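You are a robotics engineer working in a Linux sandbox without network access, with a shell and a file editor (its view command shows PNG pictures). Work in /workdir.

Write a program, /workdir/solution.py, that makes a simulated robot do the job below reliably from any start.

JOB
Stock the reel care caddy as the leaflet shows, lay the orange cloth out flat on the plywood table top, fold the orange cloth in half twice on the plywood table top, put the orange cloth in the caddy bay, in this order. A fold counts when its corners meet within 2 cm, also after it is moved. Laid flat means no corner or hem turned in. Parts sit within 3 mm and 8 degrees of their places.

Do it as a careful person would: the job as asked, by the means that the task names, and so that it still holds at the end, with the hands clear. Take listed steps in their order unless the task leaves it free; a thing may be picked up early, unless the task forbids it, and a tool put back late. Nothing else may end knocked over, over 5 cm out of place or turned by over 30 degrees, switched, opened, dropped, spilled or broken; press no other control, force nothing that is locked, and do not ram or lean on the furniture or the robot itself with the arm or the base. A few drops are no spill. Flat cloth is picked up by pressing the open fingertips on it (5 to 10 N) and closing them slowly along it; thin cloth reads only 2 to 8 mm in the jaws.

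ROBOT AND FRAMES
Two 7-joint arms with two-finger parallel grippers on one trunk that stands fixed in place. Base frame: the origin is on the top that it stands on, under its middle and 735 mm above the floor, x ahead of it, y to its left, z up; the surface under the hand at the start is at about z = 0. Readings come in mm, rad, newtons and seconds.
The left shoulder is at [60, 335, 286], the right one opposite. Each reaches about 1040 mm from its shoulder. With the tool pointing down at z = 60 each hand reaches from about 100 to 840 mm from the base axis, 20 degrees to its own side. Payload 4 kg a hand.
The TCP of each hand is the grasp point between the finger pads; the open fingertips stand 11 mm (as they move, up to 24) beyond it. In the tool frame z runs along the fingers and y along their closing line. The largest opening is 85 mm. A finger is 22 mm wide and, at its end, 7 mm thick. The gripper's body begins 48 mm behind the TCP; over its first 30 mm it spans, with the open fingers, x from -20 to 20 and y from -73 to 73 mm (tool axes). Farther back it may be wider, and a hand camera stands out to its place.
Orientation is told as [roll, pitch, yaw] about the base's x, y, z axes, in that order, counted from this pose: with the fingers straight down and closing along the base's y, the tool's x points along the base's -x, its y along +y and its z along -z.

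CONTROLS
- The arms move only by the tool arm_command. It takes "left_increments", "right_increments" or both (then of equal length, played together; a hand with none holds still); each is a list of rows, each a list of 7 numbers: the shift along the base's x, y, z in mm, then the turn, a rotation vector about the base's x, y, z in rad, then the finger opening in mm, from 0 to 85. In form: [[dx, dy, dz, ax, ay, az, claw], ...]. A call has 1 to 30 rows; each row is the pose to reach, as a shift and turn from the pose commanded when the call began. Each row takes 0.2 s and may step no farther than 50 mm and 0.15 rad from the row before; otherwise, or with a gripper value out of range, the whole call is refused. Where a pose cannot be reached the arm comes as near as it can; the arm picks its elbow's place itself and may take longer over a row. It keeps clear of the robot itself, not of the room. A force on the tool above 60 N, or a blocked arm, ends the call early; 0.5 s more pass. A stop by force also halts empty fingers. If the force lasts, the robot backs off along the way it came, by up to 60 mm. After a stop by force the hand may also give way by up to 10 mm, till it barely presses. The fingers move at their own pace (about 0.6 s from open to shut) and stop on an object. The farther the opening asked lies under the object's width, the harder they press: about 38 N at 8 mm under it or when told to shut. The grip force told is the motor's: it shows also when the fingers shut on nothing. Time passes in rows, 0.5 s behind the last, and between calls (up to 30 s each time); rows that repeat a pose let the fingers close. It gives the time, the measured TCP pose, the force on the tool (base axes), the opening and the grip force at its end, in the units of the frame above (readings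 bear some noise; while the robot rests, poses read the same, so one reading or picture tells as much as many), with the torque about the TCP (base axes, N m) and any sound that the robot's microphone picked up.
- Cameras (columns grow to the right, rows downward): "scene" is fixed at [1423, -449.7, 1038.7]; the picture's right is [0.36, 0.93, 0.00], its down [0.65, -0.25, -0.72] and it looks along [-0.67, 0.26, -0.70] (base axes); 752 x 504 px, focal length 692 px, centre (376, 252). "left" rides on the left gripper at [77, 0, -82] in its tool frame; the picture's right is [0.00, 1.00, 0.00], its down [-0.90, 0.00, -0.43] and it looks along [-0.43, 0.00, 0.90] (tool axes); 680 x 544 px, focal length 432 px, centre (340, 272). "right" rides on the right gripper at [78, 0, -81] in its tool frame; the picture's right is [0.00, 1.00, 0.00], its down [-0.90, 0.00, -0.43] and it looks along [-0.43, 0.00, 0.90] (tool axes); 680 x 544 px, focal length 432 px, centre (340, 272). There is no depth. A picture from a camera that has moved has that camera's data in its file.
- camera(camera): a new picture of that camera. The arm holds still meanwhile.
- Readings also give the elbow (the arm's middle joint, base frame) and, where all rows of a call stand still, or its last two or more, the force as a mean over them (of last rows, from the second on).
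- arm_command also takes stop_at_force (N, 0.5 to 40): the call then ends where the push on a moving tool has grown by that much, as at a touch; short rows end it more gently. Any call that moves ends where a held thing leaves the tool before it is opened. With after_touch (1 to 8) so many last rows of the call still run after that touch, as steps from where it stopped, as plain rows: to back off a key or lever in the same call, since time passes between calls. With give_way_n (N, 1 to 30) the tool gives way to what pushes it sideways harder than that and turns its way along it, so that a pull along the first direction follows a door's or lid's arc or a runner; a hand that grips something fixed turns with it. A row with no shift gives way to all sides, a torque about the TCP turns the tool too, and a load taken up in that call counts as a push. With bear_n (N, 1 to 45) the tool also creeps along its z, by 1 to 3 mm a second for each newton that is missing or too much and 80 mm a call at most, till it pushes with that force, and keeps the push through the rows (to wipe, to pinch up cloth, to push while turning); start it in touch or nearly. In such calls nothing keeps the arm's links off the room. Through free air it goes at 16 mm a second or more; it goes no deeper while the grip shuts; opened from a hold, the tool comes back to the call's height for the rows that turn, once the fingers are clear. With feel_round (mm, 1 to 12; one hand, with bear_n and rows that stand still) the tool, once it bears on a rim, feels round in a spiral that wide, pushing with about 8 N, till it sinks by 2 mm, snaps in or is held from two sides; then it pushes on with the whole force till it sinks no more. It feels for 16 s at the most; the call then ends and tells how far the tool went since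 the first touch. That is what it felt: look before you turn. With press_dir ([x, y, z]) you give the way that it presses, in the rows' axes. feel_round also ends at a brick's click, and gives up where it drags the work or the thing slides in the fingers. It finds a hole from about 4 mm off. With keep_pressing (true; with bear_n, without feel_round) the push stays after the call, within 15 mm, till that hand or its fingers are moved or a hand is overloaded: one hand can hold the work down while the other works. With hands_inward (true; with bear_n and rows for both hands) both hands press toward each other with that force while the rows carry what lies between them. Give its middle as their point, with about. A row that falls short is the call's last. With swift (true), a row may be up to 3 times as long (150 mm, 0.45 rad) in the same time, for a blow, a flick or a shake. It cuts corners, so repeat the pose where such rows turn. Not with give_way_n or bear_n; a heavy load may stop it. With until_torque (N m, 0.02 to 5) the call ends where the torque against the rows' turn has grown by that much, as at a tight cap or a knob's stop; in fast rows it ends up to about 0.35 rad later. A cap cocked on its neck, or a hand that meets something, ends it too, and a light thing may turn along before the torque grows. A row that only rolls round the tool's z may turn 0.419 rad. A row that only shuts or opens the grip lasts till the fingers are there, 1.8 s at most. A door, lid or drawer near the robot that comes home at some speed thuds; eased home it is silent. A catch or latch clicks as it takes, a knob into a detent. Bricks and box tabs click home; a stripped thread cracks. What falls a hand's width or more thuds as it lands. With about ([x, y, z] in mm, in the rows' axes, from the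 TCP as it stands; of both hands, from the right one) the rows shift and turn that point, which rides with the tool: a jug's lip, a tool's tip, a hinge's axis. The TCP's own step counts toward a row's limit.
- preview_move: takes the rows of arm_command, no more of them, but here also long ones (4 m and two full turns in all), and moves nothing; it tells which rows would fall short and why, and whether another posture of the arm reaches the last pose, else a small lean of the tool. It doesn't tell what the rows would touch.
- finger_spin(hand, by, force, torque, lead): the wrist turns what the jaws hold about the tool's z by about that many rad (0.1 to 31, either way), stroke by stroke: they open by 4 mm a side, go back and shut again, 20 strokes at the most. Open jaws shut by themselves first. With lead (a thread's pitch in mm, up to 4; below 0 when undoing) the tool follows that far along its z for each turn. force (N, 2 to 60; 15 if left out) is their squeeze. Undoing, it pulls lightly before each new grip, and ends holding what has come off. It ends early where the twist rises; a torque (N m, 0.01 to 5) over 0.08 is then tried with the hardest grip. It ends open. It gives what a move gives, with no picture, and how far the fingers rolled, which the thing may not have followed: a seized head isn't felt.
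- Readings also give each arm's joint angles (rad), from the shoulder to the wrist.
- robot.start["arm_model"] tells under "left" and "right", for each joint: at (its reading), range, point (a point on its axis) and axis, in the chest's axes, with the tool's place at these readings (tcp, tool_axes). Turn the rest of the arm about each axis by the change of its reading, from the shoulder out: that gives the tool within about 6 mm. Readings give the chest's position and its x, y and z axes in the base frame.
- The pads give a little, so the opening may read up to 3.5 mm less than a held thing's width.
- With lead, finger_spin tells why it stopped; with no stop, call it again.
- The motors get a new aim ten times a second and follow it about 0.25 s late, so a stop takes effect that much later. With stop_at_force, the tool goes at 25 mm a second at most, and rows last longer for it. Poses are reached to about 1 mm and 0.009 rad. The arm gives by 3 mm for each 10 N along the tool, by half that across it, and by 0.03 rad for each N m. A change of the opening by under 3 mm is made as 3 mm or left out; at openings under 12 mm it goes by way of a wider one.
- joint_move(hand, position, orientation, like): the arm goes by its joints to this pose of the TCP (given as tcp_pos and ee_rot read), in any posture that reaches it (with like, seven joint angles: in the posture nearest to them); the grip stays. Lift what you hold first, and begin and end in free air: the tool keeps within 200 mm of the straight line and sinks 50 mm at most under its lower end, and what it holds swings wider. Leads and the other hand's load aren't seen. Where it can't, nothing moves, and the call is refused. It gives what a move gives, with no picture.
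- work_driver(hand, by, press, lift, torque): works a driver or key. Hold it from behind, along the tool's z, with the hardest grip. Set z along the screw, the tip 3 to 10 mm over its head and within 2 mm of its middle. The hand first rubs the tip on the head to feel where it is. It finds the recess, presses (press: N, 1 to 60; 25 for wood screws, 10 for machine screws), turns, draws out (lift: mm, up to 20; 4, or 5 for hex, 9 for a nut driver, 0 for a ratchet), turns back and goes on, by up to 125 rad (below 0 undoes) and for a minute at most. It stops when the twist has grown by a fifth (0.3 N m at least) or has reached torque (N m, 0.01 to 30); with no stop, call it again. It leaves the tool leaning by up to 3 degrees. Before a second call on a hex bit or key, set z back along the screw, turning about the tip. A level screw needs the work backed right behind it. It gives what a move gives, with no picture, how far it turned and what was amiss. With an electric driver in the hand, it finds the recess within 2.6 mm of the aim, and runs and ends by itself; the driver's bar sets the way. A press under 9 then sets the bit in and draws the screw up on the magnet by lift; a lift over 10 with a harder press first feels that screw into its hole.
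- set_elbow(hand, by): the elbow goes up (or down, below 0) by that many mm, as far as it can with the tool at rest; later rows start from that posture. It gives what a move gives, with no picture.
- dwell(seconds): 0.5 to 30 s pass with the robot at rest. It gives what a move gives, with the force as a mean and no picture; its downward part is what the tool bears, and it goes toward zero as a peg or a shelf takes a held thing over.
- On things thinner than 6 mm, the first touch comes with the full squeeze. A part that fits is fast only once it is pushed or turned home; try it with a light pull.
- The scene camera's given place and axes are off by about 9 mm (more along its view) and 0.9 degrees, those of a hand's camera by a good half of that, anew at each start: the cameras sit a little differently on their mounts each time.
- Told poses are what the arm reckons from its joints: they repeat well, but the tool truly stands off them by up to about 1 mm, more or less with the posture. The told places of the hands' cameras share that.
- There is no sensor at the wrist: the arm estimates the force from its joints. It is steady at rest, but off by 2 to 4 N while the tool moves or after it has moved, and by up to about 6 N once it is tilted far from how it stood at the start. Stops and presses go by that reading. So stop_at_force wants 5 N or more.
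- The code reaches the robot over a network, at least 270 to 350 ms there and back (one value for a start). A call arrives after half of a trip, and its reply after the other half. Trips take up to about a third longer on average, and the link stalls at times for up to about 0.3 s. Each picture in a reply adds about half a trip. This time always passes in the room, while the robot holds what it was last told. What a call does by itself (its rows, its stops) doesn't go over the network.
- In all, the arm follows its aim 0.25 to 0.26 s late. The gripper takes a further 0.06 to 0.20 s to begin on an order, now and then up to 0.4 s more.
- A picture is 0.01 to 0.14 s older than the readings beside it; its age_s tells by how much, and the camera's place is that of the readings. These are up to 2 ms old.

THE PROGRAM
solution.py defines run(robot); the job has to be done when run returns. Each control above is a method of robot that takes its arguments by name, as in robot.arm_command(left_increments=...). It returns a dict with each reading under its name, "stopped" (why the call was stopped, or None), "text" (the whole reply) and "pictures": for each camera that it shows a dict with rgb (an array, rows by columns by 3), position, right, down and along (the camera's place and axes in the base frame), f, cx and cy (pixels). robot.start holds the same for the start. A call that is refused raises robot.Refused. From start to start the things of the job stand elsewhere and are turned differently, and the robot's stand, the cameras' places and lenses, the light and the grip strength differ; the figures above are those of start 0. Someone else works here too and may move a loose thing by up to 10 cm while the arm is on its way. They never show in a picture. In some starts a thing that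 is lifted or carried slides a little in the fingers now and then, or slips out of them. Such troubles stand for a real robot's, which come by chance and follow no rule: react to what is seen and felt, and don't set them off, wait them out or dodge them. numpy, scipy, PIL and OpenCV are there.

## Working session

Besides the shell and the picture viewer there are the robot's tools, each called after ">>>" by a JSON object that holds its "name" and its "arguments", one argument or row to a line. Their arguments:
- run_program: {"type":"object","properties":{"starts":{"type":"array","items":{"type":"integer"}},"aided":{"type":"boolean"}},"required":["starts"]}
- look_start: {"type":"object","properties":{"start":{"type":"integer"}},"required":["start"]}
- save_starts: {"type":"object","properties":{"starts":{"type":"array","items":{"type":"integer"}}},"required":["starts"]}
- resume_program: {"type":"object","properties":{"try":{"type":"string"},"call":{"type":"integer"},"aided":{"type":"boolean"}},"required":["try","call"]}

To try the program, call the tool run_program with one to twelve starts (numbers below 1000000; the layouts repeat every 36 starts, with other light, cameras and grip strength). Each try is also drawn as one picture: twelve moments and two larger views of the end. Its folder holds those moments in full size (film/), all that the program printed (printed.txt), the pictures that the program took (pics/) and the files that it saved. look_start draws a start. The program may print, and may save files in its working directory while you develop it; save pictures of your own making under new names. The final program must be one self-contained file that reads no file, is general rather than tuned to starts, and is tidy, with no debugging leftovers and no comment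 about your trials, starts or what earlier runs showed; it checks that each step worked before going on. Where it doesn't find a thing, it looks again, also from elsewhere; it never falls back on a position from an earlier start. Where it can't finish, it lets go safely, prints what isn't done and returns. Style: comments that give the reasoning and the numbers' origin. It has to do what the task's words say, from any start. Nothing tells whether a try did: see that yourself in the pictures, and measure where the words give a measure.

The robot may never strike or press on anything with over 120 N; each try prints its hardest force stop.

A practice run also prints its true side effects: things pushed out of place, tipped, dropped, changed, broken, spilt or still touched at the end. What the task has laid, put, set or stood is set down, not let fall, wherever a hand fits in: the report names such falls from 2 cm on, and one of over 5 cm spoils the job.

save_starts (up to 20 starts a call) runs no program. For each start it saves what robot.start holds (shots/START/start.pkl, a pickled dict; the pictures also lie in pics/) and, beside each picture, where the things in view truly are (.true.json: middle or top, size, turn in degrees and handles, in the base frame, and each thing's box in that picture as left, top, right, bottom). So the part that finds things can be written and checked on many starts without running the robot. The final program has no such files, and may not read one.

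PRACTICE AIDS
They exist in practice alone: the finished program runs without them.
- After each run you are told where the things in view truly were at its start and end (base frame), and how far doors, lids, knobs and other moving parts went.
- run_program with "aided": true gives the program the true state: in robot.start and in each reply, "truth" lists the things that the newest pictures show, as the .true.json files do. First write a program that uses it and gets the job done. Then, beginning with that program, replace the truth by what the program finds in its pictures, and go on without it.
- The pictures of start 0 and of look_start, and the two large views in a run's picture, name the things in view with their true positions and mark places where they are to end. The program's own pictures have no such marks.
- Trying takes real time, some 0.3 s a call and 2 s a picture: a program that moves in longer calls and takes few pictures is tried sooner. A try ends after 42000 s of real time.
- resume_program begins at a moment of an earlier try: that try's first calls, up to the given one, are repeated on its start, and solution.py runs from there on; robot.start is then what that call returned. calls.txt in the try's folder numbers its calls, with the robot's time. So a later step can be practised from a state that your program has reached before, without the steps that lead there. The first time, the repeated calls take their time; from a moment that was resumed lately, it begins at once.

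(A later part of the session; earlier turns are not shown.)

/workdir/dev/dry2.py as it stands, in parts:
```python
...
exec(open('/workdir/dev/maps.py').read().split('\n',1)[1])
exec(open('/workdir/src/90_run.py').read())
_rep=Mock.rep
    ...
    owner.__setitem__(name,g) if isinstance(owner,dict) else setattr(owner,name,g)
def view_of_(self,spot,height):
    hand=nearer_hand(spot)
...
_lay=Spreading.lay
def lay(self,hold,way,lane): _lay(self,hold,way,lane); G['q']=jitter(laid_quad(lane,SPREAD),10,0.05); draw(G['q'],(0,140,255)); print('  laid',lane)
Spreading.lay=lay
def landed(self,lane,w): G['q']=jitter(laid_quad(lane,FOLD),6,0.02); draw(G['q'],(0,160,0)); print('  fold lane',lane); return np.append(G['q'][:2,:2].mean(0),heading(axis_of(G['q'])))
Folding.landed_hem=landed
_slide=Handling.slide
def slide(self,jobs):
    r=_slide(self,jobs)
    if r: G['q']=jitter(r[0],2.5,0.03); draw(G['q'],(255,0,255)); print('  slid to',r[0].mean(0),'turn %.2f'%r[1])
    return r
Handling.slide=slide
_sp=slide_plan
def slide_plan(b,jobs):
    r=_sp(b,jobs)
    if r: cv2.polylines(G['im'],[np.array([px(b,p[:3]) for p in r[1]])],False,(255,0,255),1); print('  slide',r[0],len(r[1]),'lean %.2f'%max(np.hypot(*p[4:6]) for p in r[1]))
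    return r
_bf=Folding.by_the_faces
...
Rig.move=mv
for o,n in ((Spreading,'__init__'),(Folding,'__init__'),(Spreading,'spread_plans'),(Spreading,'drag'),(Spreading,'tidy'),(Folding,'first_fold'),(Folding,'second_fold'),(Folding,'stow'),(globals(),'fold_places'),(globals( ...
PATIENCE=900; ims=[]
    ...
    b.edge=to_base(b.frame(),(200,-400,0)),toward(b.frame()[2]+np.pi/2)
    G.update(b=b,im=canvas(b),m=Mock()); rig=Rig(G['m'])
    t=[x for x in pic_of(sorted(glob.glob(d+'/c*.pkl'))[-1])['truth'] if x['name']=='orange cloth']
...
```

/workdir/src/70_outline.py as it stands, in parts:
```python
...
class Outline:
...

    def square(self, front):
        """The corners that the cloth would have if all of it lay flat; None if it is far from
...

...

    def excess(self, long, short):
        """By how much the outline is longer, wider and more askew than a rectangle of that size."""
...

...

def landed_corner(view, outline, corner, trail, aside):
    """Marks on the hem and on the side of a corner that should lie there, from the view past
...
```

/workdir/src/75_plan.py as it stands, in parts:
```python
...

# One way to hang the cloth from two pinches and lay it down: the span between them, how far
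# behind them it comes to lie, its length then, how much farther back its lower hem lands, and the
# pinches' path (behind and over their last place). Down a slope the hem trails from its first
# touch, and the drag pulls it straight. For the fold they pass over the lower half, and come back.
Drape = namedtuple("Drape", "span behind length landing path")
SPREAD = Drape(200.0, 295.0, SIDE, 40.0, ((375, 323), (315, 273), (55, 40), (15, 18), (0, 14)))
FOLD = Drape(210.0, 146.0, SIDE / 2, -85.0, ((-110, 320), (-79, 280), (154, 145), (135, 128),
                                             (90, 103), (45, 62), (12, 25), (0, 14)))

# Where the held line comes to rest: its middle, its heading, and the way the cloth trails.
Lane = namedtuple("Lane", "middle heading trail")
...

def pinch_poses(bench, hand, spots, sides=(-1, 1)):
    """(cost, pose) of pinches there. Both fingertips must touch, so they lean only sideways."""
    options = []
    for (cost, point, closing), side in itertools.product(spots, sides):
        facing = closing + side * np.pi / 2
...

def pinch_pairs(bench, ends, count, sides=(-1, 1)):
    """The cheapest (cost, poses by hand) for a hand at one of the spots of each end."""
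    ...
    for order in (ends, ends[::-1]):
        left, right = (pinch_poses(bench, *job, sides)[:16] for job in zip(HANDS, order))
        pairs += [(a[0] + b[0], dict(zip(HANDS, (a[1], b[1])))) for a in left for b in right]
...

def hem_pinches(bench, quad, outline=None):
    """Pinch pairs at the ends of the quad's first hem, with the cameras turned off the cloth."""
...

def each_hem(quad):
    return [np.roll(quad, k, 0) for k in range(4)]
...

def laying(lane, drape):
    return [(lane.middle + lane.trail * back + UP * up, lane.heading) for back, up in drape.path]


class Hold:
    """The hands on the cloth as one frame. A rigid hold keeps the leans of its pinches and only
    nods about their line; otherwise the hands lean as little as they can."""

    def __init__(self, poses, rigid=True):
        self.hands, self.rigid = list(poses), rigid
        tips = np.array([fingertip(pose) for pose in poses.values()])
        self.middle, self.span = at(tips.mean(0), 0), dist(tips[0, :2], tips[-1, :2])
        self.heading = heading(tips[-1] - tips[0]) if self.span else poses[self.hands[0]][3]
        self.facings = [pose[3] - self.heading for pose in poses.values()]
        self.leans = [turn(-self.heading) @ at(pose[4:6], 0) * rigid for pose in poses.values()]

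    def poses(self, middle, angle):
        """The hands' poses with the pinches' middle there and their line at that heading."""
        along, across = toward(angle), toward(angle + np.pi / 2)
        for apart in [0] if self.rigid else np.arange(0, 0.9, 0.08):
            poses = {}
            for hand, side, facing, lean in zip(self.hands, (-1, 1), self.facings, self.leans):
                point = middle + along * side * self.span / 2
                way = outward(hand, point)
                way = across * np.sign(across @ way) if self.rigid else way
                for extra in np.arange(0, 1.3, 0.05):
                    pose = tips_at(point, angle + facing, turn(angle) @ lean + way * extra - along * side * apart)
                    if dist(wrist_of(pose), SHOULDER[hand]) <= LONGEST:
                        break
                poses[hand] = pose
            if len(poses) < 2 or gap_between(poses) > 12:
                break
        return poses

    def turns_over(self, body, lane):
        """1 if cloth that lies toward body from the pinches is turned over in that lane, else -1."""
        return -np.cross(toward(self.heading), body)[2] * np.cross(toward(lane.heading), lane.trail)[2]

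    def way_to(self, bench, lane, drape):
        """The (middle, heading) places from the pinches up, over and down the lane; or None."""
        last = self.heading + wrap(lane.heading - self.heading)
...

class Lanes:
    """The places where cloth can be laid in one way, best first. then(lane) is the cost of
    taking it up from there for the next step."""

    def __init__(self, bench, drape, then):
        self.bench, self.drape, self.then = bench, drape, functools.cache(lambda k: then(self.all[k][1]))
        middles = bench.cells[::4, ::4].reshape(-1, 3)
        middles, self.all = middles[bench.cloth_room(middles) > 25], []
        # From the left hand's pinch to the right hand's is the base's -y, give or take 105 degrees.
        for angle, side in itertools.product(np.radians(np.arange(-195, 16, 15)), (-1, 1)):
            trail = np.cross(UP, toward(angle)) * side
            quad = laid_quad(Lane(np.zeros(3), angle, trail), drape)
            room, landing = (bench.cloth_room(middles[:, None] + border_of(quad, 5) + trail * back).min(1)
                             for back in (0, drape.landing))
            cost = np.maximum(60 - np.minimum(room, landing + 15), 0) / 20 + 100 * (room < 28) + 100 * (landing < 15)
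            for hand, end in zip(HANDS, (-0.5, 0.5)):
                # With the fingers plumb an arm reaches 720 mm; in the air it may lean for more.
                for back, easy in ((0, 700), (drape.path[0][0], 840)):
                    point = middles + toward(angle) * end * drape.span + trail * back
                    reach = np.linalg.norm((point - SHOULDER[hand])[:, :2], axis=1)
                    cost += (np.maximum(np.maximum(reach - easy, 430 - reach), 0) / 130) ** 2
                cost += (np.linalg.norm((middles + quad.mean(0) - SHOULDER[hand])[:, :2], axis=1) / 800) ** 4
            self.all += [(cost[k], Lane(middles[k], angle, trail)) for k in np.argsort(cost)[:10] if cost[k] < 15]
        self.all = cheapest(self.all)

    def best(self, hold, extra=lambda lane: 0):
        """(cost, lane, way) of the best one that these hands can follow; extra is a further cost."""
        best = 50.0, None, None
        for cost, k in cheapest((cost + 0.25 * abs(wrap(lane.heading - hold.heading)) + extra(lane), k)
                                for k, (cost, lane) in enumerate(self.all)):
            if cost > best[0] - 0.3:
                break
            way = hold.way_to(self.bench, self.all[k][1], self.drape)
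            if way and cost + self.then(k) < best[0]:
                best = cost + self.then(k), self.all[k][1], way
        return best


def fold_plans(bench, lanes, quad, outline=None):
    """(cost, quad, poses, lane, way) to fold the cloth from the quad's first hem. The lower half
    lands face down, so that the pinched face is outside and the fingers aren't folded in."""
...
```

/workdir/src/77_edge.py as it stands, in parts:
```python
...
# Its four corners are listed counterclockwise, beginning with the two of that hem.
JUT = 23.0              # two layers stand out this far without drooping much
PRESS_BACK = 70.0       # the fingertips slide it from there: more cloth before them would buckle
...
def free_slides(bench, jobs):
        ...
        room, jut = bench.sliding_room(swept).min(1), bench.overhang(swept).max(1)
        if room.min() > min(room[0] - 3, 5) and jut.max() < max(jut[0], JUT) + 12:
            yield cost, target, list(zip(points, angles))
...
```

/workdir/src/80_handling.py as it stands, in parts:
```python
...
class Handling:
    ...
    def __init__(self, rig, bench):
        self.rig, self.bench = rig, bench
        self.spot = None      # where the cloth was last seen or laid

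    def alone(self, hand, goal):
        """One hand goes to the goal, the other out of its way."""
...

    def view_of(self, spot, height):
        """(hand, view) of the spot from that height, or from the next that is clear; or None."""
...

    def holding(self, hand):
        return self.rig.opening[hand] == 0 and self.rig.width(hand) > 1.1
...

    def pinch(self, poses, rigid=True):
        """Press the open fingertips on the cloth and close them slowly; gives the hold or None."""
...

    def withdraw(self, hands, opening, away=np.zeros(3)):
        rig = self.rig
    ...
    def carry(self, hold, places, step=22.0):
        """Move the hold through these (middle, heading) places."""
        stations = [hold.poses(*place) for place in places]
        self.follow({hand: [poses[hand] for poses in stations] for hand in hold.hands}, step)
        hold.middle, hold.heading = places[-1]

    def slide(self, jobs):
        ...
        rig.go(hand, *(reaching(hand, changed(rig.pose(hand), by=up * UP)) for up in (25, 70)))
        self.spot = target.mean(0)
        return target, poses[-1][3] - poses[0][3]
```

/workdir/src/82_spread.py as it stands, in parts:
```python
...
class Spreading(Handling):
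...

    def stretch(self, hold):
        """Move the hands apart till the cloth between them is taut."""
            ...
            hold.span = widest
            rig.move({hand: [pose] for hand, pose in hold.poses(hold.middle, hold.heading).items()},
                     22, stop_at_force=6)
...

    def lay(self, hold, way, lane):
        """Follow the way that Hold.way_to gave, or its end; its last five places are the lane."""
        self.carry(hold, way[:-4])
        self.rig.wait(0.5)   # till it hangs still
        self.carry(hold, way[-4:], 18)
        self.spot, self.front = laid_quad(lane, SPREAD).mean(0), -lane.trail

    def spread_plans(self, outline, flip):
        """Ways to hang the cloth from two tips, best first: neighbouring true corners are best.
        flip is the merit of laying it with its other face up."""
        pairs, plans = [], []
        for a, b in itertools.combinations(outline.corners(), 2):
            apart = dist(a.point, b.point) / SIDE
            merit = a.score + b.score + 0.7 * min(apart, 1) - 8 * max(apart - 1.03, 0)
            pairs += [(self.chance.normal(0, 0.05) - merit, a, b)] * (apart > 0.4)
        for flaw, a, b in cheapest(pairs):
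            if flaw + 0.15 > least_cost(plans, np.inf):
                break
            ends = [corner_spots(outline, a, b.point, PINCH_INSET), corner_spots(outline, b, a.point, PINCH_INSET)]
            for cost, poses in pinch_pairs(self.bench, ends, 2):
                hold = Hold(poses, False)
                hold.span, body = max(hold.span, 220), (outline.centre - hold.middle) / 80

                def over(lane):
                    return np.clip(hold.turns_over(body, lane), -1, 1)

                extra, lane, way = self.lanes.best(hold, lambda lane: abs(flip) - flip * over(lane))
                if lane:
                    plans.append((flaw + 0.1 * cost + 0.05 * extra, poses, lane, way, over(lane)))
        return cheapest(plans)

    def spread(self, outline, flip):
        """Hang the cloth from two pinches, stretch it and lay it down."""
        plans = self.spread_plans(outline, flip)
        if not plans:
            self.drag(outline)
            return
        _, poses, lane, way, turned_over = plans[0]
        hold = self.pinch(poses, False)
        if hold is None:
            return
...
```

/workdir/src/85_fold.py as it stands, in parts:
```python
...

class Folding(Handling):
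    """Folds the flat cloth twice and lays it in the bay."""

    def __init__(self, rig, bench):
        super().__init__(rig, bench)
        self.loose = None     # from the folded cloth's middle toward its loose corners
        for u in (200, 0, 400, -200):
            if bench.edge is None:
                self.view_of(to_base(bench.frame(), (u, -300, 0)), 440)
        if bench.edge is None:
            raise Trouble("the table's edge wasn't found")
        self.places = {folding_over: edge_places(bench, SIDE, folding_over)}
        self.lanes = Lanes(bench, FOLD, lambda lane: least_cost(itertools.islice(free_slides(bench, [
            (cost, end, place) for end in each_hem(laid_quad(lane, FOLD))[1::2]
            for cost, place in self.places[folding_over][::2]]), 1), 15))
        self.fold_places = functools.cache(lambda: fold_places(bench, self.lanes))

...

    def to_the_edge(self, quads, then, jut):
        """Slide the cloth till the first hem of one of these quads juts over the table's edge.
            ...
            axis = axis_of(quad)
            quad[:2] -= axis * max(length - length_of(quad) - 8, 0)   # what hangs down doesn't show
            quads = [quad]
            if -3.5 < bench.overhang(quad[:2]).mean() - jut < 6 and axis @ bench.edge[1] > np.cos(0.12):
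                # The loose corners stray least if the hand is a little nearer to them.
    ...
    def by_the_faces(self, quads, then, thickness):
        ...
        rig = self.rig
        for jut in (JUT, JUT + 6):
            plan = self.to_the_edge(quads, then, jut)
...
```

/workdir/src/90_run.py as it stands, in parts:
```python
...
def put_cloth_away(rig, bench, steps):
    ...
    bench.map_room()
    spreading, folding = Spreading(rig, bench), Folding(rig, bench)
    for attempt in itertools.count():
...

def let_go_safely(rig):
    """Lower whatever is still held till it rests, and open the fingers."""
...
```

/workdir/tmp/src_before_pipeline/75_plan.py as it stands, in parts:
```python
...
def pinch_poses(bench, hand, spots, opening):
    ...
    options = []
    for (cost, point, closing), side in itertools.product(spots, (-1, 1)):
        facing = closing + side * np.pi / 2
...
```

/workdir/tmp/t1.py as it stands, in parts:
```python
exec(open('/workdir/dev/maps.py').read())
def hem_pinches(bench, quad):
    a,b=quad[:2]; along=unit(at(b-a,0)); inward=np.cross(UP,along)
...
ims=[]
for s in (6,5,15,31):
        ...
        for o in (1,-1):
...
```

```bash
cd /workdir; mkdir -p old; cp -r src old/src_046; python3 - <<'E'
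import re
def sub(path, a, b):
    s=open(path).read(); assert s.count(a)==1,(path,a[:50],s.count(a)); open(path,'w').write(s.replace(a,b))
def cut(path, start, end, new):
    s=open(path).read(); i=s.index(start); j=s.index(end,i) if end else len(s); open(path,'w').write(s[:i]+new+s[j:])

# ---- outline
cut('src/70_outline.py','    def square(self, front):','    def excess(', '''    def turned_in(self):
        """(point, inward, shortfall) of the corners that are turned in; None if a hem is.

        A corner that merely curls up is still pointed. The smallest one that can be turned in has
        legs of 20 mm: it falls 14 mm short, and is 28 mm wide where it ends.
        """
        quad, faults = self.quad(), []
        sides = np.linalg.norm(quad - np.roll(quad, -1, 0), axis=1)
        hems = border_of(quad, 10).reshape(4, 10, 3)[:, 2:-1]
        if (np.abs(sides - SIDE).max() > 15 or abs(dist(*quad[::2]) - dist(*quad[1::2])) > 45
                or self.inside(hems).min() < -10):
            return None
        for corner in quad:
            inward = unit(quad.mean(0) - corner)
            cells = to_base([*corner[:2], heading(inward)], grid((35, 0), (50, 30), 1, 0))
            widths = (self.inside(cells) > 0).sum(0)
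            first = (widths[:-4] > 0).argmax()
            if first - 15 > 12 or widths[first + 4] > 22:
                faults.append((corner, inward, first - 15))
        return faults

    def is_flat(self):
        return self.whole and self.turned_in() == []

''')
cut('src/70_outline.py','def landed_corner(',None,'')
s=open('src/70_outline.py').read().rstrip()+'\n\n\n'; open('src/70_outline.py','w').write(s)

# ---- plan
P='src/75_plan.py'
cut(P,'# One way to hang the cloth','# Where the held line','''# One way to hang the cloth from two pinches and lay it down: the span between them, how far
# behind them it comes to lie, its length then, how far the fingers point toward it, and the
# pinches' path (behind and over their last place). Down a slope the hem trails from its first
# touch, about 35 mm behind its last place, and the drag pulls it straight.
Drape = namedtuple("Drape", "span behind length nod path")
SPREAD = Drape(200.0, 295.0, SIDE, 0.0, ((370, 323), (315, 273), (55, 45), (15, 18), (0, 14)))
FOLD = Drape(278.0, 143.0, SIDE / 2, 0.75, ((195, 175), (180, 150), (140, 115), (45, 38), (0, 12)))

''')
sub(P,'def pinch_poses(bench, hand, spots, sides=(-1, 1)):','def pinch_poses(bench, hand, spots):')
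sub(P,'itertools.product(spots, sides):','itertools.product(spots, (-1, 1)):')
sub(P,'def pinch_pairs(bench, ends, count, sides=(-1, 1)):','def pinch_pairs(bench, ends, count):')
sub(P,'pinch_poses(bench, *job, sides)[:16]','pinch_poses(bench, *job)[:16]')
cut(P,'def hem_pinches(','def each_hem','''def hem_pinches(bench, quad):
    """Pinch pairs at the ends of the quad's first hem; 13 mm inside it, the whole width of the
    fingertips is on the cloth."""
    along = unit(at(quad[1] - quad[0], 0))
    return pinch_pairs(bench, [
        [Spot(0, at(corner, 0) + way * PINCH_INSET + np.cross(UP, along) * 13, heading(along))]
        for corner, way in ((quad[0], along), (quad[1], -along))], 1)


def middle_pinches(bench, quad):
    """Pinch pairs that raise a ridge along the line half way from the quad's first hem."""
    ends = at(quad[0] + quad[3], 0) / 2, at(quad[1] + quad[2], 0) / 2
    along = unit(ends[1] - ends[0])
    return pinch_pairs(bench, [[Spot(0, end + way * (SIDE - FOLD.span) / 2, heading(along) + np.pi / 2)]
                               for end, way in zip(ends, (along, -along))], 3)


''')
cut(P,'def laying(lane','class Lanes:','''def laying(lane, drape):
    nod = drape.nod * np.cross(toward(lane.heading), lane.trail)[2]
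    return [(lane.middle + lane.trail * back + UP * up, lane.heading, nod) for back, up in drape.path]


class Hold:
    """The hands on the cloth as one frame. Its places are (middle of the pinches, heading of
    their line, nod of the fingers to the left of it). The hands lean as little as they can."""

    def __init__(self, poses):
        self.hands = list(poses)
        tips = np.array([fingertip(pose) for pose in poses.values()])
        self.middle, self.span = at(tips.mean(0), 0), dist(tips[0, :2], tips[-1, :2])
        self.heading = heading(tips[-1] - tips[0]) if self.span else poses[self.hands[0]][3]
        self.grips = {hand: (axes_of(pose), pose[3]) for hand, pose in poses.items()}
        self.first_heading = self.heading

    def hand_at(self, hand, point, angle, nod, lean):
        """The pose with that nod, leaning by that much more away from its shoulder."""
        return tips_at(point, self.grips[hand][1] + angle - self.first_heading,
                       toward(angle + np.pi / 2) * nod + outward(hand, point) * lean)

    def poses(self, middle, angle, nod):
        # Hands that are in each other's way nod apart. If one leaned along the line toward the
        # other, it would turn its corner of the cloth under.
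        for apart in np.arange(0, 0.9, 0.08):
            poses = {}
            for hand, side in zip(self.hands, (-1, 1)):
                point = middle + toward(angle) * side * self.span / 2
                own = np.sign(np.cross(toward(angle), outward(hand, point))[2])
                for lean in np.arange(0, 1.3, 0.05):
                    poses[hand] = self.hand_at(hand, point, angle, nod + own * apart, lean)
                    if dist(wrist_of(poses[hand]), SHOULDER[hand]) <= LONGEST - 4:
                        break
            if len(poses) < 2 or gap_between(poses) > 12:
                break
        return poses

    def turns_over(self, body, lane):
        """1 if cloth that lies toward body from the pinches is turned over in that lane, else -1."""
        return -np.cross(toward(self.heading), body)[2] * np.cross(toward(lane.heading), lane.trail)[2]

    def way_to(self, bench, lane, drape):
        """The places from the pinches up, over and down the lane; or None."""
        last = self.heading + wrap(lane.heading - self.heading)
        down = laying(lane._replace(heading=last), drape)
        over = [(self.middle + at(down[0][0] - self.middle, 0) * t,
                 self.heading + (last - self.heading) * t, down[0][2] * t) for t in np.linspace(0, 1, 7)]

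        def brushes(places):
            return bench.over_tall_things(np.array([p + toward(angle) * SIDE * t for p, angle, _ in places
                                                    for t in np.linspace(-0.5, 0.5, 7)]))

        z = drape.path[0][1] + 15 + TALLEST * brushes(over[1:])
        way = ([(at(self.middle, up), self.heading, 0) for up in (40, z / 2)]
               + [(at(p, z), *angles) for p, *angles in over] + down)
        checks = [down[-1], *down[:3], *way[1:8:2], way[2], (at(lane.middle, 130), *down[0][1:])]
        if brushes(down[:3]) or not all(workable(bench, self.poses(*place), 4) for place in checks):
            return None
        return way


class RidgeHold(Hold):
    """A hold on a ridge along the line: the hands only nod about it, so that it stays straight."""

    def hand_at(self, hand, point, angle, nod, lean):
        nod += lean * np.sign(np.cross(toward(angle), outward(hand, point))[2])
        R = cv2.Rodrigues(toward(angle) * nod)[0] @ turn(angle - self.first_heading) @ self.grips[hand][0]
        pose = pose_of(point, R, 0.0)
        pose = tips_at(point, pose[3], pose[4:6])
        return changed(pose, z=max(pose[2], tip_drop(pose) + 3))


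''')
cut(P,'class Lanes:',None,'''class Lanes:
    """The places where cloth can be laid in one way, best first. then(quad) is the cost of
    taking it up from there for the next step."""

    def __init__(self, bench, drape, then):
        self.bench, self.drape = bench, drape
        self.then = functools.cache(lambda k: then(laid_quad(self.all[k][1], drape)))
        middles = bench.cells[::4, ::4].reshape(-1, 3)
        middles, self.all = middles[bench.cloth_room(middles) > 25], []
        # From the left hand's pinch to the right hand's is the base's -y, give or take 105 degrees.
        for angle, side in itertools.product(np.radians(np.arange(-195, 16, 15)), (-1, 1)):
            trail = np.cross(UP, toward(angle)) * side
            quad = laid_quad(Lane(np.zeros(3), angle, trail), drape)
            room, landing = (bench.cloth_room(middles[:, None] + border_of(quad, 5) + trail * back).min(1)
                             for back in (0, 35))
            cost = np.maximum(60 - np.minimum(room, landing + 15), 0) / 15 + 100 * (room < 32) + 100 * (landing < 12)
            for hand, end in zip(HANDS, (-0.5, 0.5)):
                # With the fingers plumb an arm reaches 720 mm; in the air it may lean for more.
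                for back, easy in ((0, 700), (drape.path[0][0], 840)):
                    point = middles + toward(angle) * end * drape.span + trail * back
                    reach = np.linalg.norm((point - SHOULDER[hand])[:, :2], axis=1)
                    cost += (np.maximum(np.maximum(reach - easy, 430 - reach), 0) / 150) ** 2
                cost += (np.linalg.norm((middles + quad.mean(0) - SHOULDER[hand])[:, :2], axis=1) / 800) ** 4
            self.all += [(cost[k], Lane(middles[k], angle, trail)) for k in np.argsort(cost)[:10] if cost[k] < 15]
        self.all = cheapest(self.all)

    def best(self, hold, extra=lambda lane: 0):
        """(cost, lane, way) of the best one that these hands can follow; extra is a further cost."""
        best = 50.0, None, None
        for cost, k in cheapest((cost + 0.25 * abs(wrap(lane.heading - hold.heading)) + extra(lane), k)
                                for k, (cost, lane) in enumerate(self.all)):
            if cost > best[0] - 0.3:
                break
            way = hold.way_to(self.bench, self.all[k][1], self.drape)
            if way and cost + self.then(k) < best[0]:
                best = cost + self.then(k), self.all[k][1], way
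        return best


def fold_plan(bench, lanes, quad):
    """(poses, lane, way) to lift the flat cloth by its middle line and lay it doubled; or None."""
    for _, poses in cheapest(pair for hem in each_hem(quad)[:2] for pair in middle_pinches(bench, hem)):
        _, lane, way = lanes.best(RidgeHold(poses))
        if lane:
            return poses, lane, way
    return None


def fold_places(bench, lanes, quad):
    """(cost, quad) of nearby places from which the flat cloth can be folded, with some reach to spare."""
    shifts, leans = grid((0, 0), (240, 240), 6, 0).reshape(-1, 3), np.radians(np.arange(-42, 43, 7))
    middles, places = at(quad.mean(0), 0) + shifts, []
    for turned in np.radians(np.arange(-45, 45, 7.5)):
        shape = (quad - quad.mean(0)) @ turn(turned).T
        room = bench.cloth_room(middles[:, None] + border_of(shape, 8)).min(1)
        for along in (unit(hem[1] - hem[0]) for hem in each_hem(shape)):
            wrists = (WRIST_BACK + 24) * (np.outer(np.cos(leans), UP) + np.outer(np.sin(leans), along))
            cost = (np.linalg.norm(shifts, axis=1) / 150 + 4 * abs(turned)
                    + np.maximum(25 - room, 0) / 10 + 100 * (room < 10))
            for hand, end in zip(HANDS, (-0.5, 0.5)):
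                spare = LONGEST - np.linalg.norm(
                    middles[:, None] + along * end * FOLD.span + wrists - SHOULDER[hand], axis=2)
                cost += (2 * leans ** 2 + np.maximum(20 - spare, 0) / 8 + 100 * (spare < 4)).min(1)
            places += [(cost.min(), middles[cost.argmin()] + shape)] * bool(cost.min() < 12)
    return list(itertools.islice((place for place in cheapest(places, 12)
                                  if fold_plan(bench, lanes, place[1])), 2))


''')

# ---- handling
H='src/80_handling.py'
sub(H,'''        self.spot = None      # where the cloth was last seen or laid
''','''        self.spot = None      # where the cloth was last seen or laid
        self.held = None      # the lane that it was last laid in, while it still lies there
''')
cut(H,'    def view_of(','    def holding(','''    def view_of(self, spot, height, short=0.2):
        """(hand, view) of the spot from that height, or from the next that is clear; or None."""
        hand = nearer_hand(spot)
        for height in range(height, 601, 40):
            pose = overlook(hand, spot, height, short)
            if pose is not None and self.bench.clearance(hand, pose) > 15 and self.alone(hand, pose):
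                view = self.rig.look(hand)
                self.bench.find_edge(hand, view)
                return hand, view
        return None

    def look(self, height=560):
        """Look down on the cloth till a picture shows all of it; search the table if need be."""
        spots = [to_base(self.bench.frame(), (u, v, 0)) for u, v in
                 ((380, 0), (380, -250), (380, 250), (0, -250), (-380, 0))]
        for spot in [self.spot] * (self.spot is not None) + spots:
            outline = None
            for aim in ((height, 0.2), (600, 0.22), (600, 0.08)):
                seen = self.view_of(spot, *aim)
                outline = seen and see_cloth(self.bench, *seen, spot) or outline
                if outline is None and aim[0] == 600:
                    break
                if outline is not None:
                    spot = self.spot = outline.centre
                    if outline.whole:
                        break
            if outline is not None:
                return outline
            height = 600
        raise Trouble("the cloth wasn't found")

''')
cut(H,'    def pinch(self','    def withdraw(','''    def pinch(self, poses, kind=Hold):
        """Press the open fingertips on the cloth and close them slowly; gives the hold or None."""
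        rig = self.rig
        if not self.touch_down(poses):
            return None
        # The cloth between two hands can't stretch: the inner fingertips stay where they are.
        self.bear({hand: (0, way * PINCH / 2) for hand, way in toward_each_other(poses).items()}, 8, 5)
        hold = kind({hand: rig.pose(hand) for hand in poses})
        rig.move({hand: [changed(rig.pose(hand), by=12 * UP)] for hand in poses})
        if all(map(self.holding, poses)):
            return hold
        self.smooth_out(poses)
        return None

''')
sub(H,'"""Move the hold through these (middle, heading) places."""','"""Move the hold through these places."""')
sub(H,'hold.middle, hold.heading = places[-1]','hold.middle, hold.heading, _ = places[-1]')
sub(H,'''        self.spot = target.mean(0)
''','''        self.spot, self.held = target.mean(0), None
''')

# ---- spreading
S='src/82_spread.py'
cut(S,'    def __init__(self, rig, bench):','    def stretch(','''    def __init__(self, rig, bench):
        super().__init__(rig, bench)
        self.flipped = False  # whether the last spread has turned it over
        self.chance = np.random.default_rng(0)   # so that a choice that fails isn't repeated

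        def next_pinch(hems):
            return least_cost([pair for hem in hems for pair in hem_pinches(bench, hem)], 5)

        # Turning it over leaves the held hem doubled, so it must be taken by the opposite one next.
        self.lanes = {False: Lanes(bench, SPREAD, lambda quad: next_pinch(each_hem(quad)) / 2),
                      True: Lanes(bench, SPREAD, lambda quad: next_pinch(each_hem(quad)[2:3]))}

''')
sub(S,'hold.poses(hold.middle, hold.heading).items()','hold.poses(hold.middle, hold.heading, 0).items()')
cut(S,'    def lay(self',None,'''    def lay(self, hold, way, lane):
        """Follow the way that Hold.way_to gave, or its end; its last five places are the lane."""
        self.carry(hold, way[:-4])
        self.rig.wait(0.5)   # till it hangs still
        self.carry(hold, way[-4:-2] if self.flipped else way[-4:], 18)
        self.spot, self.held = laid_quad(lane, SPREAD).mean(0), lane

    def staleness(self, a, b):
        """What speaks against these tips because the cloth has just hung from them."""
        if self.held is None:
            return 0
        near = sum((tip.point - self.held.middle) @ self.held.trail < 70 for tip in (a, b))
        return 0.8 * near if self.flipped else 0.4 * (near == 2)

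    def spread_plans(self, outline, flip):
        """Ways to hang the cloth from two tips, best first: neighbouring true corners are best.
        It is to be laid with its other face up if flip."""
        pairs, plans = [], []
        for a, b in itertools.combinations(outline.corners(), 2):
            apart = dist(a.point, b.point) / SIDE
            merit = a.score + b.score + 0.7 * min(apart, 1) - 8 * max(apart - 1.03, 0)
            pairs += [(self.chance.normal(0, 0.07) + self.staleness(a, b) - merit, a, b)] * (apart > 0.4)
        for flaw, a, b in cheapest(pairs):
            if flaw + 0.15 > least_cost(plans, np.inf):
                break
            ends = [corner_spots(outline, a, b.point, PINCH_INSET), corner_spots(outline, b, a.point, PINCH_INSET)]
            for cost, poses in pinch_pairs(self.bench, ends, 2):
                hold = Hold(poses)
                hold.span, body = max(hold.span - PINCH, 200), (outline.centre - hold.middle) / 80

                def over(lane):
                    return np.clip(hold.turns_over(body, lane), -1, 1)

                extra, lane, way = self.lanes[flip].best(hold, lambda lane: 8 * abs(over(lane) - (2 * flip - 1)))
                if lane:
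                    plans.append((flaw + 0.1 * cost + 0.05 * extra, poses, lane, way, over(lane) > 0.5))
        return cheapest(plans)

    def spread(self, outline, flip):
        """Hang the cloth from two pinches, stretch it and lay it down."""
        plans = self.spread_plans(outline, flip)
        if not plans:
            self.drag(outline)
            return
        _, poses, lane, way, flipped = plans[0]
        hold = self.pinch(poses)
        if hold is None:
            return
        easiest = min(range(2, len(way) - 4), key=lambda k: max(
            dist(way[k][0], shoulder) for shoulder in SHOULDER.values()))
        self.carry(hold, way[:easiest + 1])
        if all(map(self.holding, HANDS)):
            self.stretch(hold)
        self.flipped = flipped
        self.lay(hold, way[easiest:], lane)
        if flipped:
            self.let_slip(hold, lane)
        else:
            self.smooth_out(HANDS)

    def let_slip(self, hold, lane):
        """Let go of a hem that is bent back over the cloth, so that it falls forward."""
        rig, variant = self.rig, self.chance.integers(2) ^ int(self.rig.read["clock"]) % 2
        print("NOTE slip", variant)
        stations = [hold.poses(lane.middle + lane.trail * back + UP * up, hold.heading, 0)
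                    for back, up in (((30, 45), (30, 45), (30, 45), (15, 60), (15, 110)) if variant else
                                     ((45, 30), (35, 26), (20, 20), (-10, 14), (-10, 90)))]
        rig.move({hand: [changed(poses[hand], opening=opening) for poses, opening in zip(stations, (0, 24, 24, 24, 24))]
                  for hand in HANDS}, 12)

    def drag(self, outline):
        """With one hand, hang the cloth from a tip and lay it where both arms reach it."""
        options = [(cost - 3 * corner.score, hand, pose) for corner in outline.corners() for hand in HANDS
                   for cost, pose in pinch_poses(self.bench, hand, corner_spots(
                       outline, corner, outline.centre, 15))[:2]]
        for _, hand, pose in cheapest(options, 8):
            _, lane, way = self.lanes[False].best(Hold({hand: pose}))
            if lane:
                hold, self.flipped = self.pinch({hand: pose}), False
                if hold:
                    self.lay(hold, way, lane)
                    self.withdraw([hand], PINCH)
                return
        raise Trouble("the cloth lies where no hand can pinch it")

    def sweep(self, corner, inward, shortfall):
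        """Brush a corner that stands up outward with the shut fingertips, and press it flat."""
        rig, options = self.rig, []
        ends = [corner + inward * (2 * shortfall + 30), corner + inward * 9]
        for hand, turned, far, tilt in itertools.product(HANDS, (0, -1, 1), np.arange(0, 1, 0.1), (0, 0.3)):
            lean = outward(hand, corner) * far - inward * tilt
            poses = [touching(at(p, 0), heading(outward(hand, corner)) + turned, lean, 0) for p in ends]
            if all(workable(self.bench, {hand: changed(pose, by=UP * up)}, 8)
                   for pose in poses for up in (0, 40)):
                options.append((far + tilt + 0.1 * abs(turned), hand, poses))
        for _, hand, (first, last) in cheapest(options, 1):
            if self.alone(hand, changed(first, by=40 * UP)):
                rig.go(hand, changed(first, by=6 * UP), changed(last, by=4 * UP), step=12)
                self.bear({hand: (0, -4 * inward)}, 5, 1)
                rig.go(hand, changed(rig.pose(hand), by=40 * UP))

    def tidy(self, outline):
        """Brush out the corners that are turned in, while that helps; gives the outline then."""
        earlier = np.inf
        while True:
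            faults = outline.turned_in()
            total = sum(shortfall + 10 for *_, shortfall in faults or [])
            if not 0 < total < earlier - 6:
                return outline
            for fault in faults:
                self.sweep(*fault)
            outline, earlier = self.look(), total

    def flatten(self, anew):
        """Spread the cloth till it lies flat, at least once if anew; gives its outline then."""
        misses = 0
        while self.rig.read["clock"] < PATIENCE:
            outline = self.look() if anew else self.tidy(self.look())
            if outline.is_flat() and not anew:
                return outline
            # What brushing doesn't turn out is tucked under. A large tuck may fall open as it
            # hangs; a small one keeps its crease, and must be brought to the top.
            faults = outline.turned_in()
            small = bool(faults) and min(shortfall for *_, shortfall in faults) < 22
            misses = 0 if self.flipped else misses + (outline.area > 0.83 * SIDE ** 2)
            self.spread(outline, not self.flipped and (small or misses > 2))
            anew = False
        raise Trouble("the cloth doesn't come to lie flat")


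''')

# ---- folding
F='src/85_fold.py'
cut(F,'class Folding(Handling):','    def to_the_edge(','''class Folding(Spreading):
    """Folds the flat cloth twice and lays it in the bay."""

    def __init__(self, rig, bench):
        super().__init__(rig, bench)
        self.loose = None     # from the folded cloth's middle toward its loose corners
        for u in (200, 0, 400, -200):
            if bench.edge is None:
                self.view_of(to_base(bench.frame(), (u, -300, 0)), 440)
        if bench.edge is None:
            raise Trouble("the table's edge wasn't found")
        self.places = {folding_over: edge_places(bench, SIDE, folding_over)}
        self.fold_lanes = Lanes(bench, FOLD, lambda quad: least_cost(itertools.islice(free_slides(bench, [
            (cost, end, place) for end in each_hem(quad)[1::2]
            for cost, place in self.places[folding_over][::2]]), 1), 15))

    def first_fold(self, outline):
        """Lift the cloth by its middle line, so that its halves hang face to face, and lay it
        down so. Gives the outline of the folded cloth, or None."""
        bench, rig = self.bench, self.rig
        for _ in range(4):
            quad = outline.quad()
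            plan = fold_plan(bench, self.fold_lanes, quad)
            if plan:
                break
            if not self.slide([(cost, *hems) for cost, place in fold_places(bench, self.fold_lanes, quad)
                               for hems in zip(each_hem(quad), each_hem(place))]):
                break
            outline = self.look()
            if not outline.is_flat():
                break
        hold = plan and self.pinch(plan[0], RidgeHold)
        if not hold:
            return None
        _, lane, way = plan
        # A corner that curls the wrong way may be tucked under at first; the drag bends it back.
        for rise in (way[:-4], way[-2:-6:-1]):
            self.carry(hold, rise, 25)
            rig.wait(0.5)   # till it hangs still
            self.carry(hold, way[-4:], 18)
        self.withdraw(HANDS, 14, -32 * lane.trail)
        self.spot, self.held = laid_quad(lane, FOLD).mean(0), lane
        self.loose, self.flipped = lane.trail, False
        outline = self.look(400)
        return outline if well_folded(outline, SIDE) else None

''')
sub(F,"quad[:2] -= axis * max(length - length_of(quad) - 8, 0)","quad[:2] -= axis * max(length - length_of(quad) - 3, 0)")
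sub(F,"if -3.5 < bench.overhang(quad[:2]).mean() - jut < 6 and","if abs(bench.overhang(quad[:2]).mean() - jut) < 3 and")
sub(F,"for jut in (JUT, JUT + 6):","for jut in (JUT, JUT + 7):")
sub('src/77_edge.py',"JUT = 23.0              # two layers stand out this far without drooping much","JUT = 15.5              # even limp cloth stands out this far; from 20 mm on it may hang down")
sub('src/77_edge.py',"jut.max() < max(jut[0], JUT) + 12","jut.max() < max(jut[0], JUT) + 18")
cut('src/90_run.py','    spreading, folding =','def let_go_safely','''    cloth = Folding(rig, bench)
    for attempt in itertools.count():
        steps[:] = STEPS[1:]
        done = cloth.flatten(attempt % 3 == 2)   # it may lie flat where it can't be folded
        for step in (cloth.first_fold, cloth.second_fold, cloth.stow):
            del steps[0]
            done = step(done)
            if not done:
                break
        else:
            steps.clear()
            return


''')

# ---- mock
D='dev/dry2.py'
cut(D,'def view_of_(','rng=','''def view_of_(self,spot,height,short=0.2):
    hand=nearer_hand(spot)
    for height in range(height,601,40):
        pose=overlook(hand,spot,height,short)
        if pose is not None and self.bench.clearance(hand,pose)>15 and self.alone(hand,pose): return None
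    print('!! no view of',spot)
Handling.view_of=view_of_
def look(self,height=560):
    ol=polygon(np.array([at(p,2) for p in G['q']])); self.spot=ol.centre; self.view_of(self.spot,height); return ol
Handling.look=look
_ti=Outline.turned_in
def ti(self):
    r=_ti(self)
    if r==[] and G['spreads']<int(os.environ.get('N',1)): return [(self.quad()[0],unit(self.centre-self.quad()[0]),14)]
    return r
Outline.turned_in=ti
''')
cut(D,'def lay(self','_slide=','''def lay(self,hold,way,lane):
    _lay(self,hold,way,lane); G['spreads']+=1; q=laid_quad(lane,SPREAD)
    if self.flipped: q[:2]+=lane.trail*45
    G['q']=jitter(q,6,0.04); draw(G['q'],(0,140,255)); print('  laid',lane,self.flipped, 'leans',[p[4:6] for p in hold.poses(*way[-1]).values()])
Spreading.lay=lay
_fp=fold_plan
def fold_plan(*a):
    G['plan']=r=_fp(*a); return r
_pinch=Handling.pinch
def pinch(self,poses,kind=Hold):
    r=_pinch(self,poses,kind); print('  pinch',list(poses.values()))
    if kind is RidgeHold: lane=G['plan'][1]; G['q']=jitter(laid_quad(lane,FOLD),3,0.02); draw(G['q'],(0,160,0)); print('  fold lane',lane)
    return r
Handling.pinch=pinch
''')
sub(D,"G.update(b=b,","G.update(spreads=0,b=b,")
sub(D,"(globals(),'fold_places'),","(globals(),'fold_places'),(globals(),'fold_plan'),")
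sub(D,"(Spreading,'__init__'),(Folding,'__init__')","(Folding,'__init__')")
E
N=3 V=1 python3 dev/dry2.py 6 2>&1 | cut -c1-260
```

```text
== 6 [445.13  -2.75  -0.  ]
  edge_places cpu 0.3 sim 0 
  __init__ cpu 0.9 sim 0 
  tidy cpu 0.0 sim 0 
  spread_plans cpu 1.5 sim 0 
!! cannot take left [703.4   28.48  30.     0.12   0.     0.     8.  ] bear pinch
!! cannot take left [703.89  24.52  30.     0.12   0.     0.     0.  ] bear pinch
!! cannot take left [703.89  24.52  30.     0.12   0.     0.     0.  ] bear pinch
!! cannot take left [703.89  24.52  30.     0.12   0.     0.     0.  ] bear pinch
!! cannot take left [703.89  24.52  42.     0.12   0.     0.     0.  ] pinch pinch
  pinch [array([701.42,  44.36,  22.92,   0.12,   0.  ,   0.  ,  40.  ]), array([ 727.71, -160.75,   22.92,    0.12,    0.  ,    0.  ,   40.  ])]
  laid Lane(middle=array([650., -70.,   0.]), heading=np.float64(-1.5707963267948966), trail=array([ 1.,  0., -0.])) False leans [array([0., 0.]), array([0., 0.])]
  tidy cpu 0.3 sim 16 
  spread_plans cpu 7.2 sim 0 
!! cannot take right [666.41  77.15  30.05  -1.57   0.     0.12  32.  ] bear pinch
!! cannot take right [670.4   77.15  30.71  -1.57   0.     0.12  24.  ] bear pinch
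!! cannot take right [674.4   77.15  31.08  -1.57   0.     0.12  16.  ] bear pinch
!! cannot take right [678.4   77.15  31.16  -1.57   0.     0.12   8.  ] bear pinch
!! cannot take right [682.39  77.15  31.16  -1.57   0.     0.12   0.  ] bear pinch
!! cannot take right [682.39  77.15  31.16  -1.57   0.     0.12   0.  ] bear pinch
!! cannot take right [682.39  77.15  31.16  -1.57   0.     0.12   0.  ] bear pinch
!! cannot take right [682.39  77.15  43.16  -1.57   0.     0.12   0.  ] pinch pinch
  pinch [array([901.88,  67.85,  24.65,  -0.79,   0.52,  -0.52,  40.  ]), array([662.41,  77.15,  24.1 ,  -1.57,   0.  ,   0.12,  40.  ])]
  laid Lane(middle=array([950., -90.,   0.]), heading=np.float64(-1.5707963267948966), trail=array([-1., -0.,  0.])) True leans [array([ 0.76, -0.24]), array([0.65, 0.08])]
NOTE slip 0
  tidy cpu 0.0 sim 0 
  spread_plans cpu 0.2 sim 0 
  pinch [array([667.31,  21.89,  22.92,   0.06,   0.  ,   0.  ,  40.  ]), array([ 679.92, -224.57,   22.92,    0.06,    0.  ,    0.  ,   40.  ])]
  laid Lane(middle=array([650., -70.,   0.]), heading=np.float64(-1.5707963267948966), trail=array([ 1.,  0., -0.])) False leans [array([0., 0.]), array([0., 0.])]
  tidy cpu 0.0 sim 0 
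  fold_plan cpu 0.5 sim 0 
  pinch [array([637.14, -62.09,  24.65,  -0.05,   0.73,  -0.04,  40.  ]), array([915.18, -76.37,  24.65,  -0.05,   0.73,  -0.04,  40.  ])]
  fold lane Lane(middle=array([ 810., -110.,    0.]), heading=np.float64(-1.5707963267948966), trail=array([-1., -0.,  0.]))
!! cannot take right [ 620.74 -239.09  212.47   -1.47   -0.2    -0.74    0.  ] follow carry
  first_fold cpu 0.7 sim 44 
  slide right 12 lean 0.00
  slid to [ 744.64 -263.8     0.  ] turn 0.05
  clamp right take [ 715.34 -431.41    6.41   -0.42    0.69    1.2    50.  ] end [ 722.48 -106.81   29.23    0.16    0.51   -0.65    0.  ] loose [-1.   -0.05  0.  ]
  second_fold cpu 0.3 sim 40 
  edge_places cpu 1.1 sim 0 
  slide right 22 lean 0.00
  slid to [ 604.5  -341.04    0.  ] turn 1.59
  clamp right take [ 589.31 -431.03    6.84   -0.19    0.32    1.33   50.  ] end [531.58 -47.71  38.08   1.49  -0.6    0.26   0.  ] loose [-0.94 -1.01  0.  ]
  stow cpu 1.5 sim 59 
steps left [] clock 292 calls 87
```

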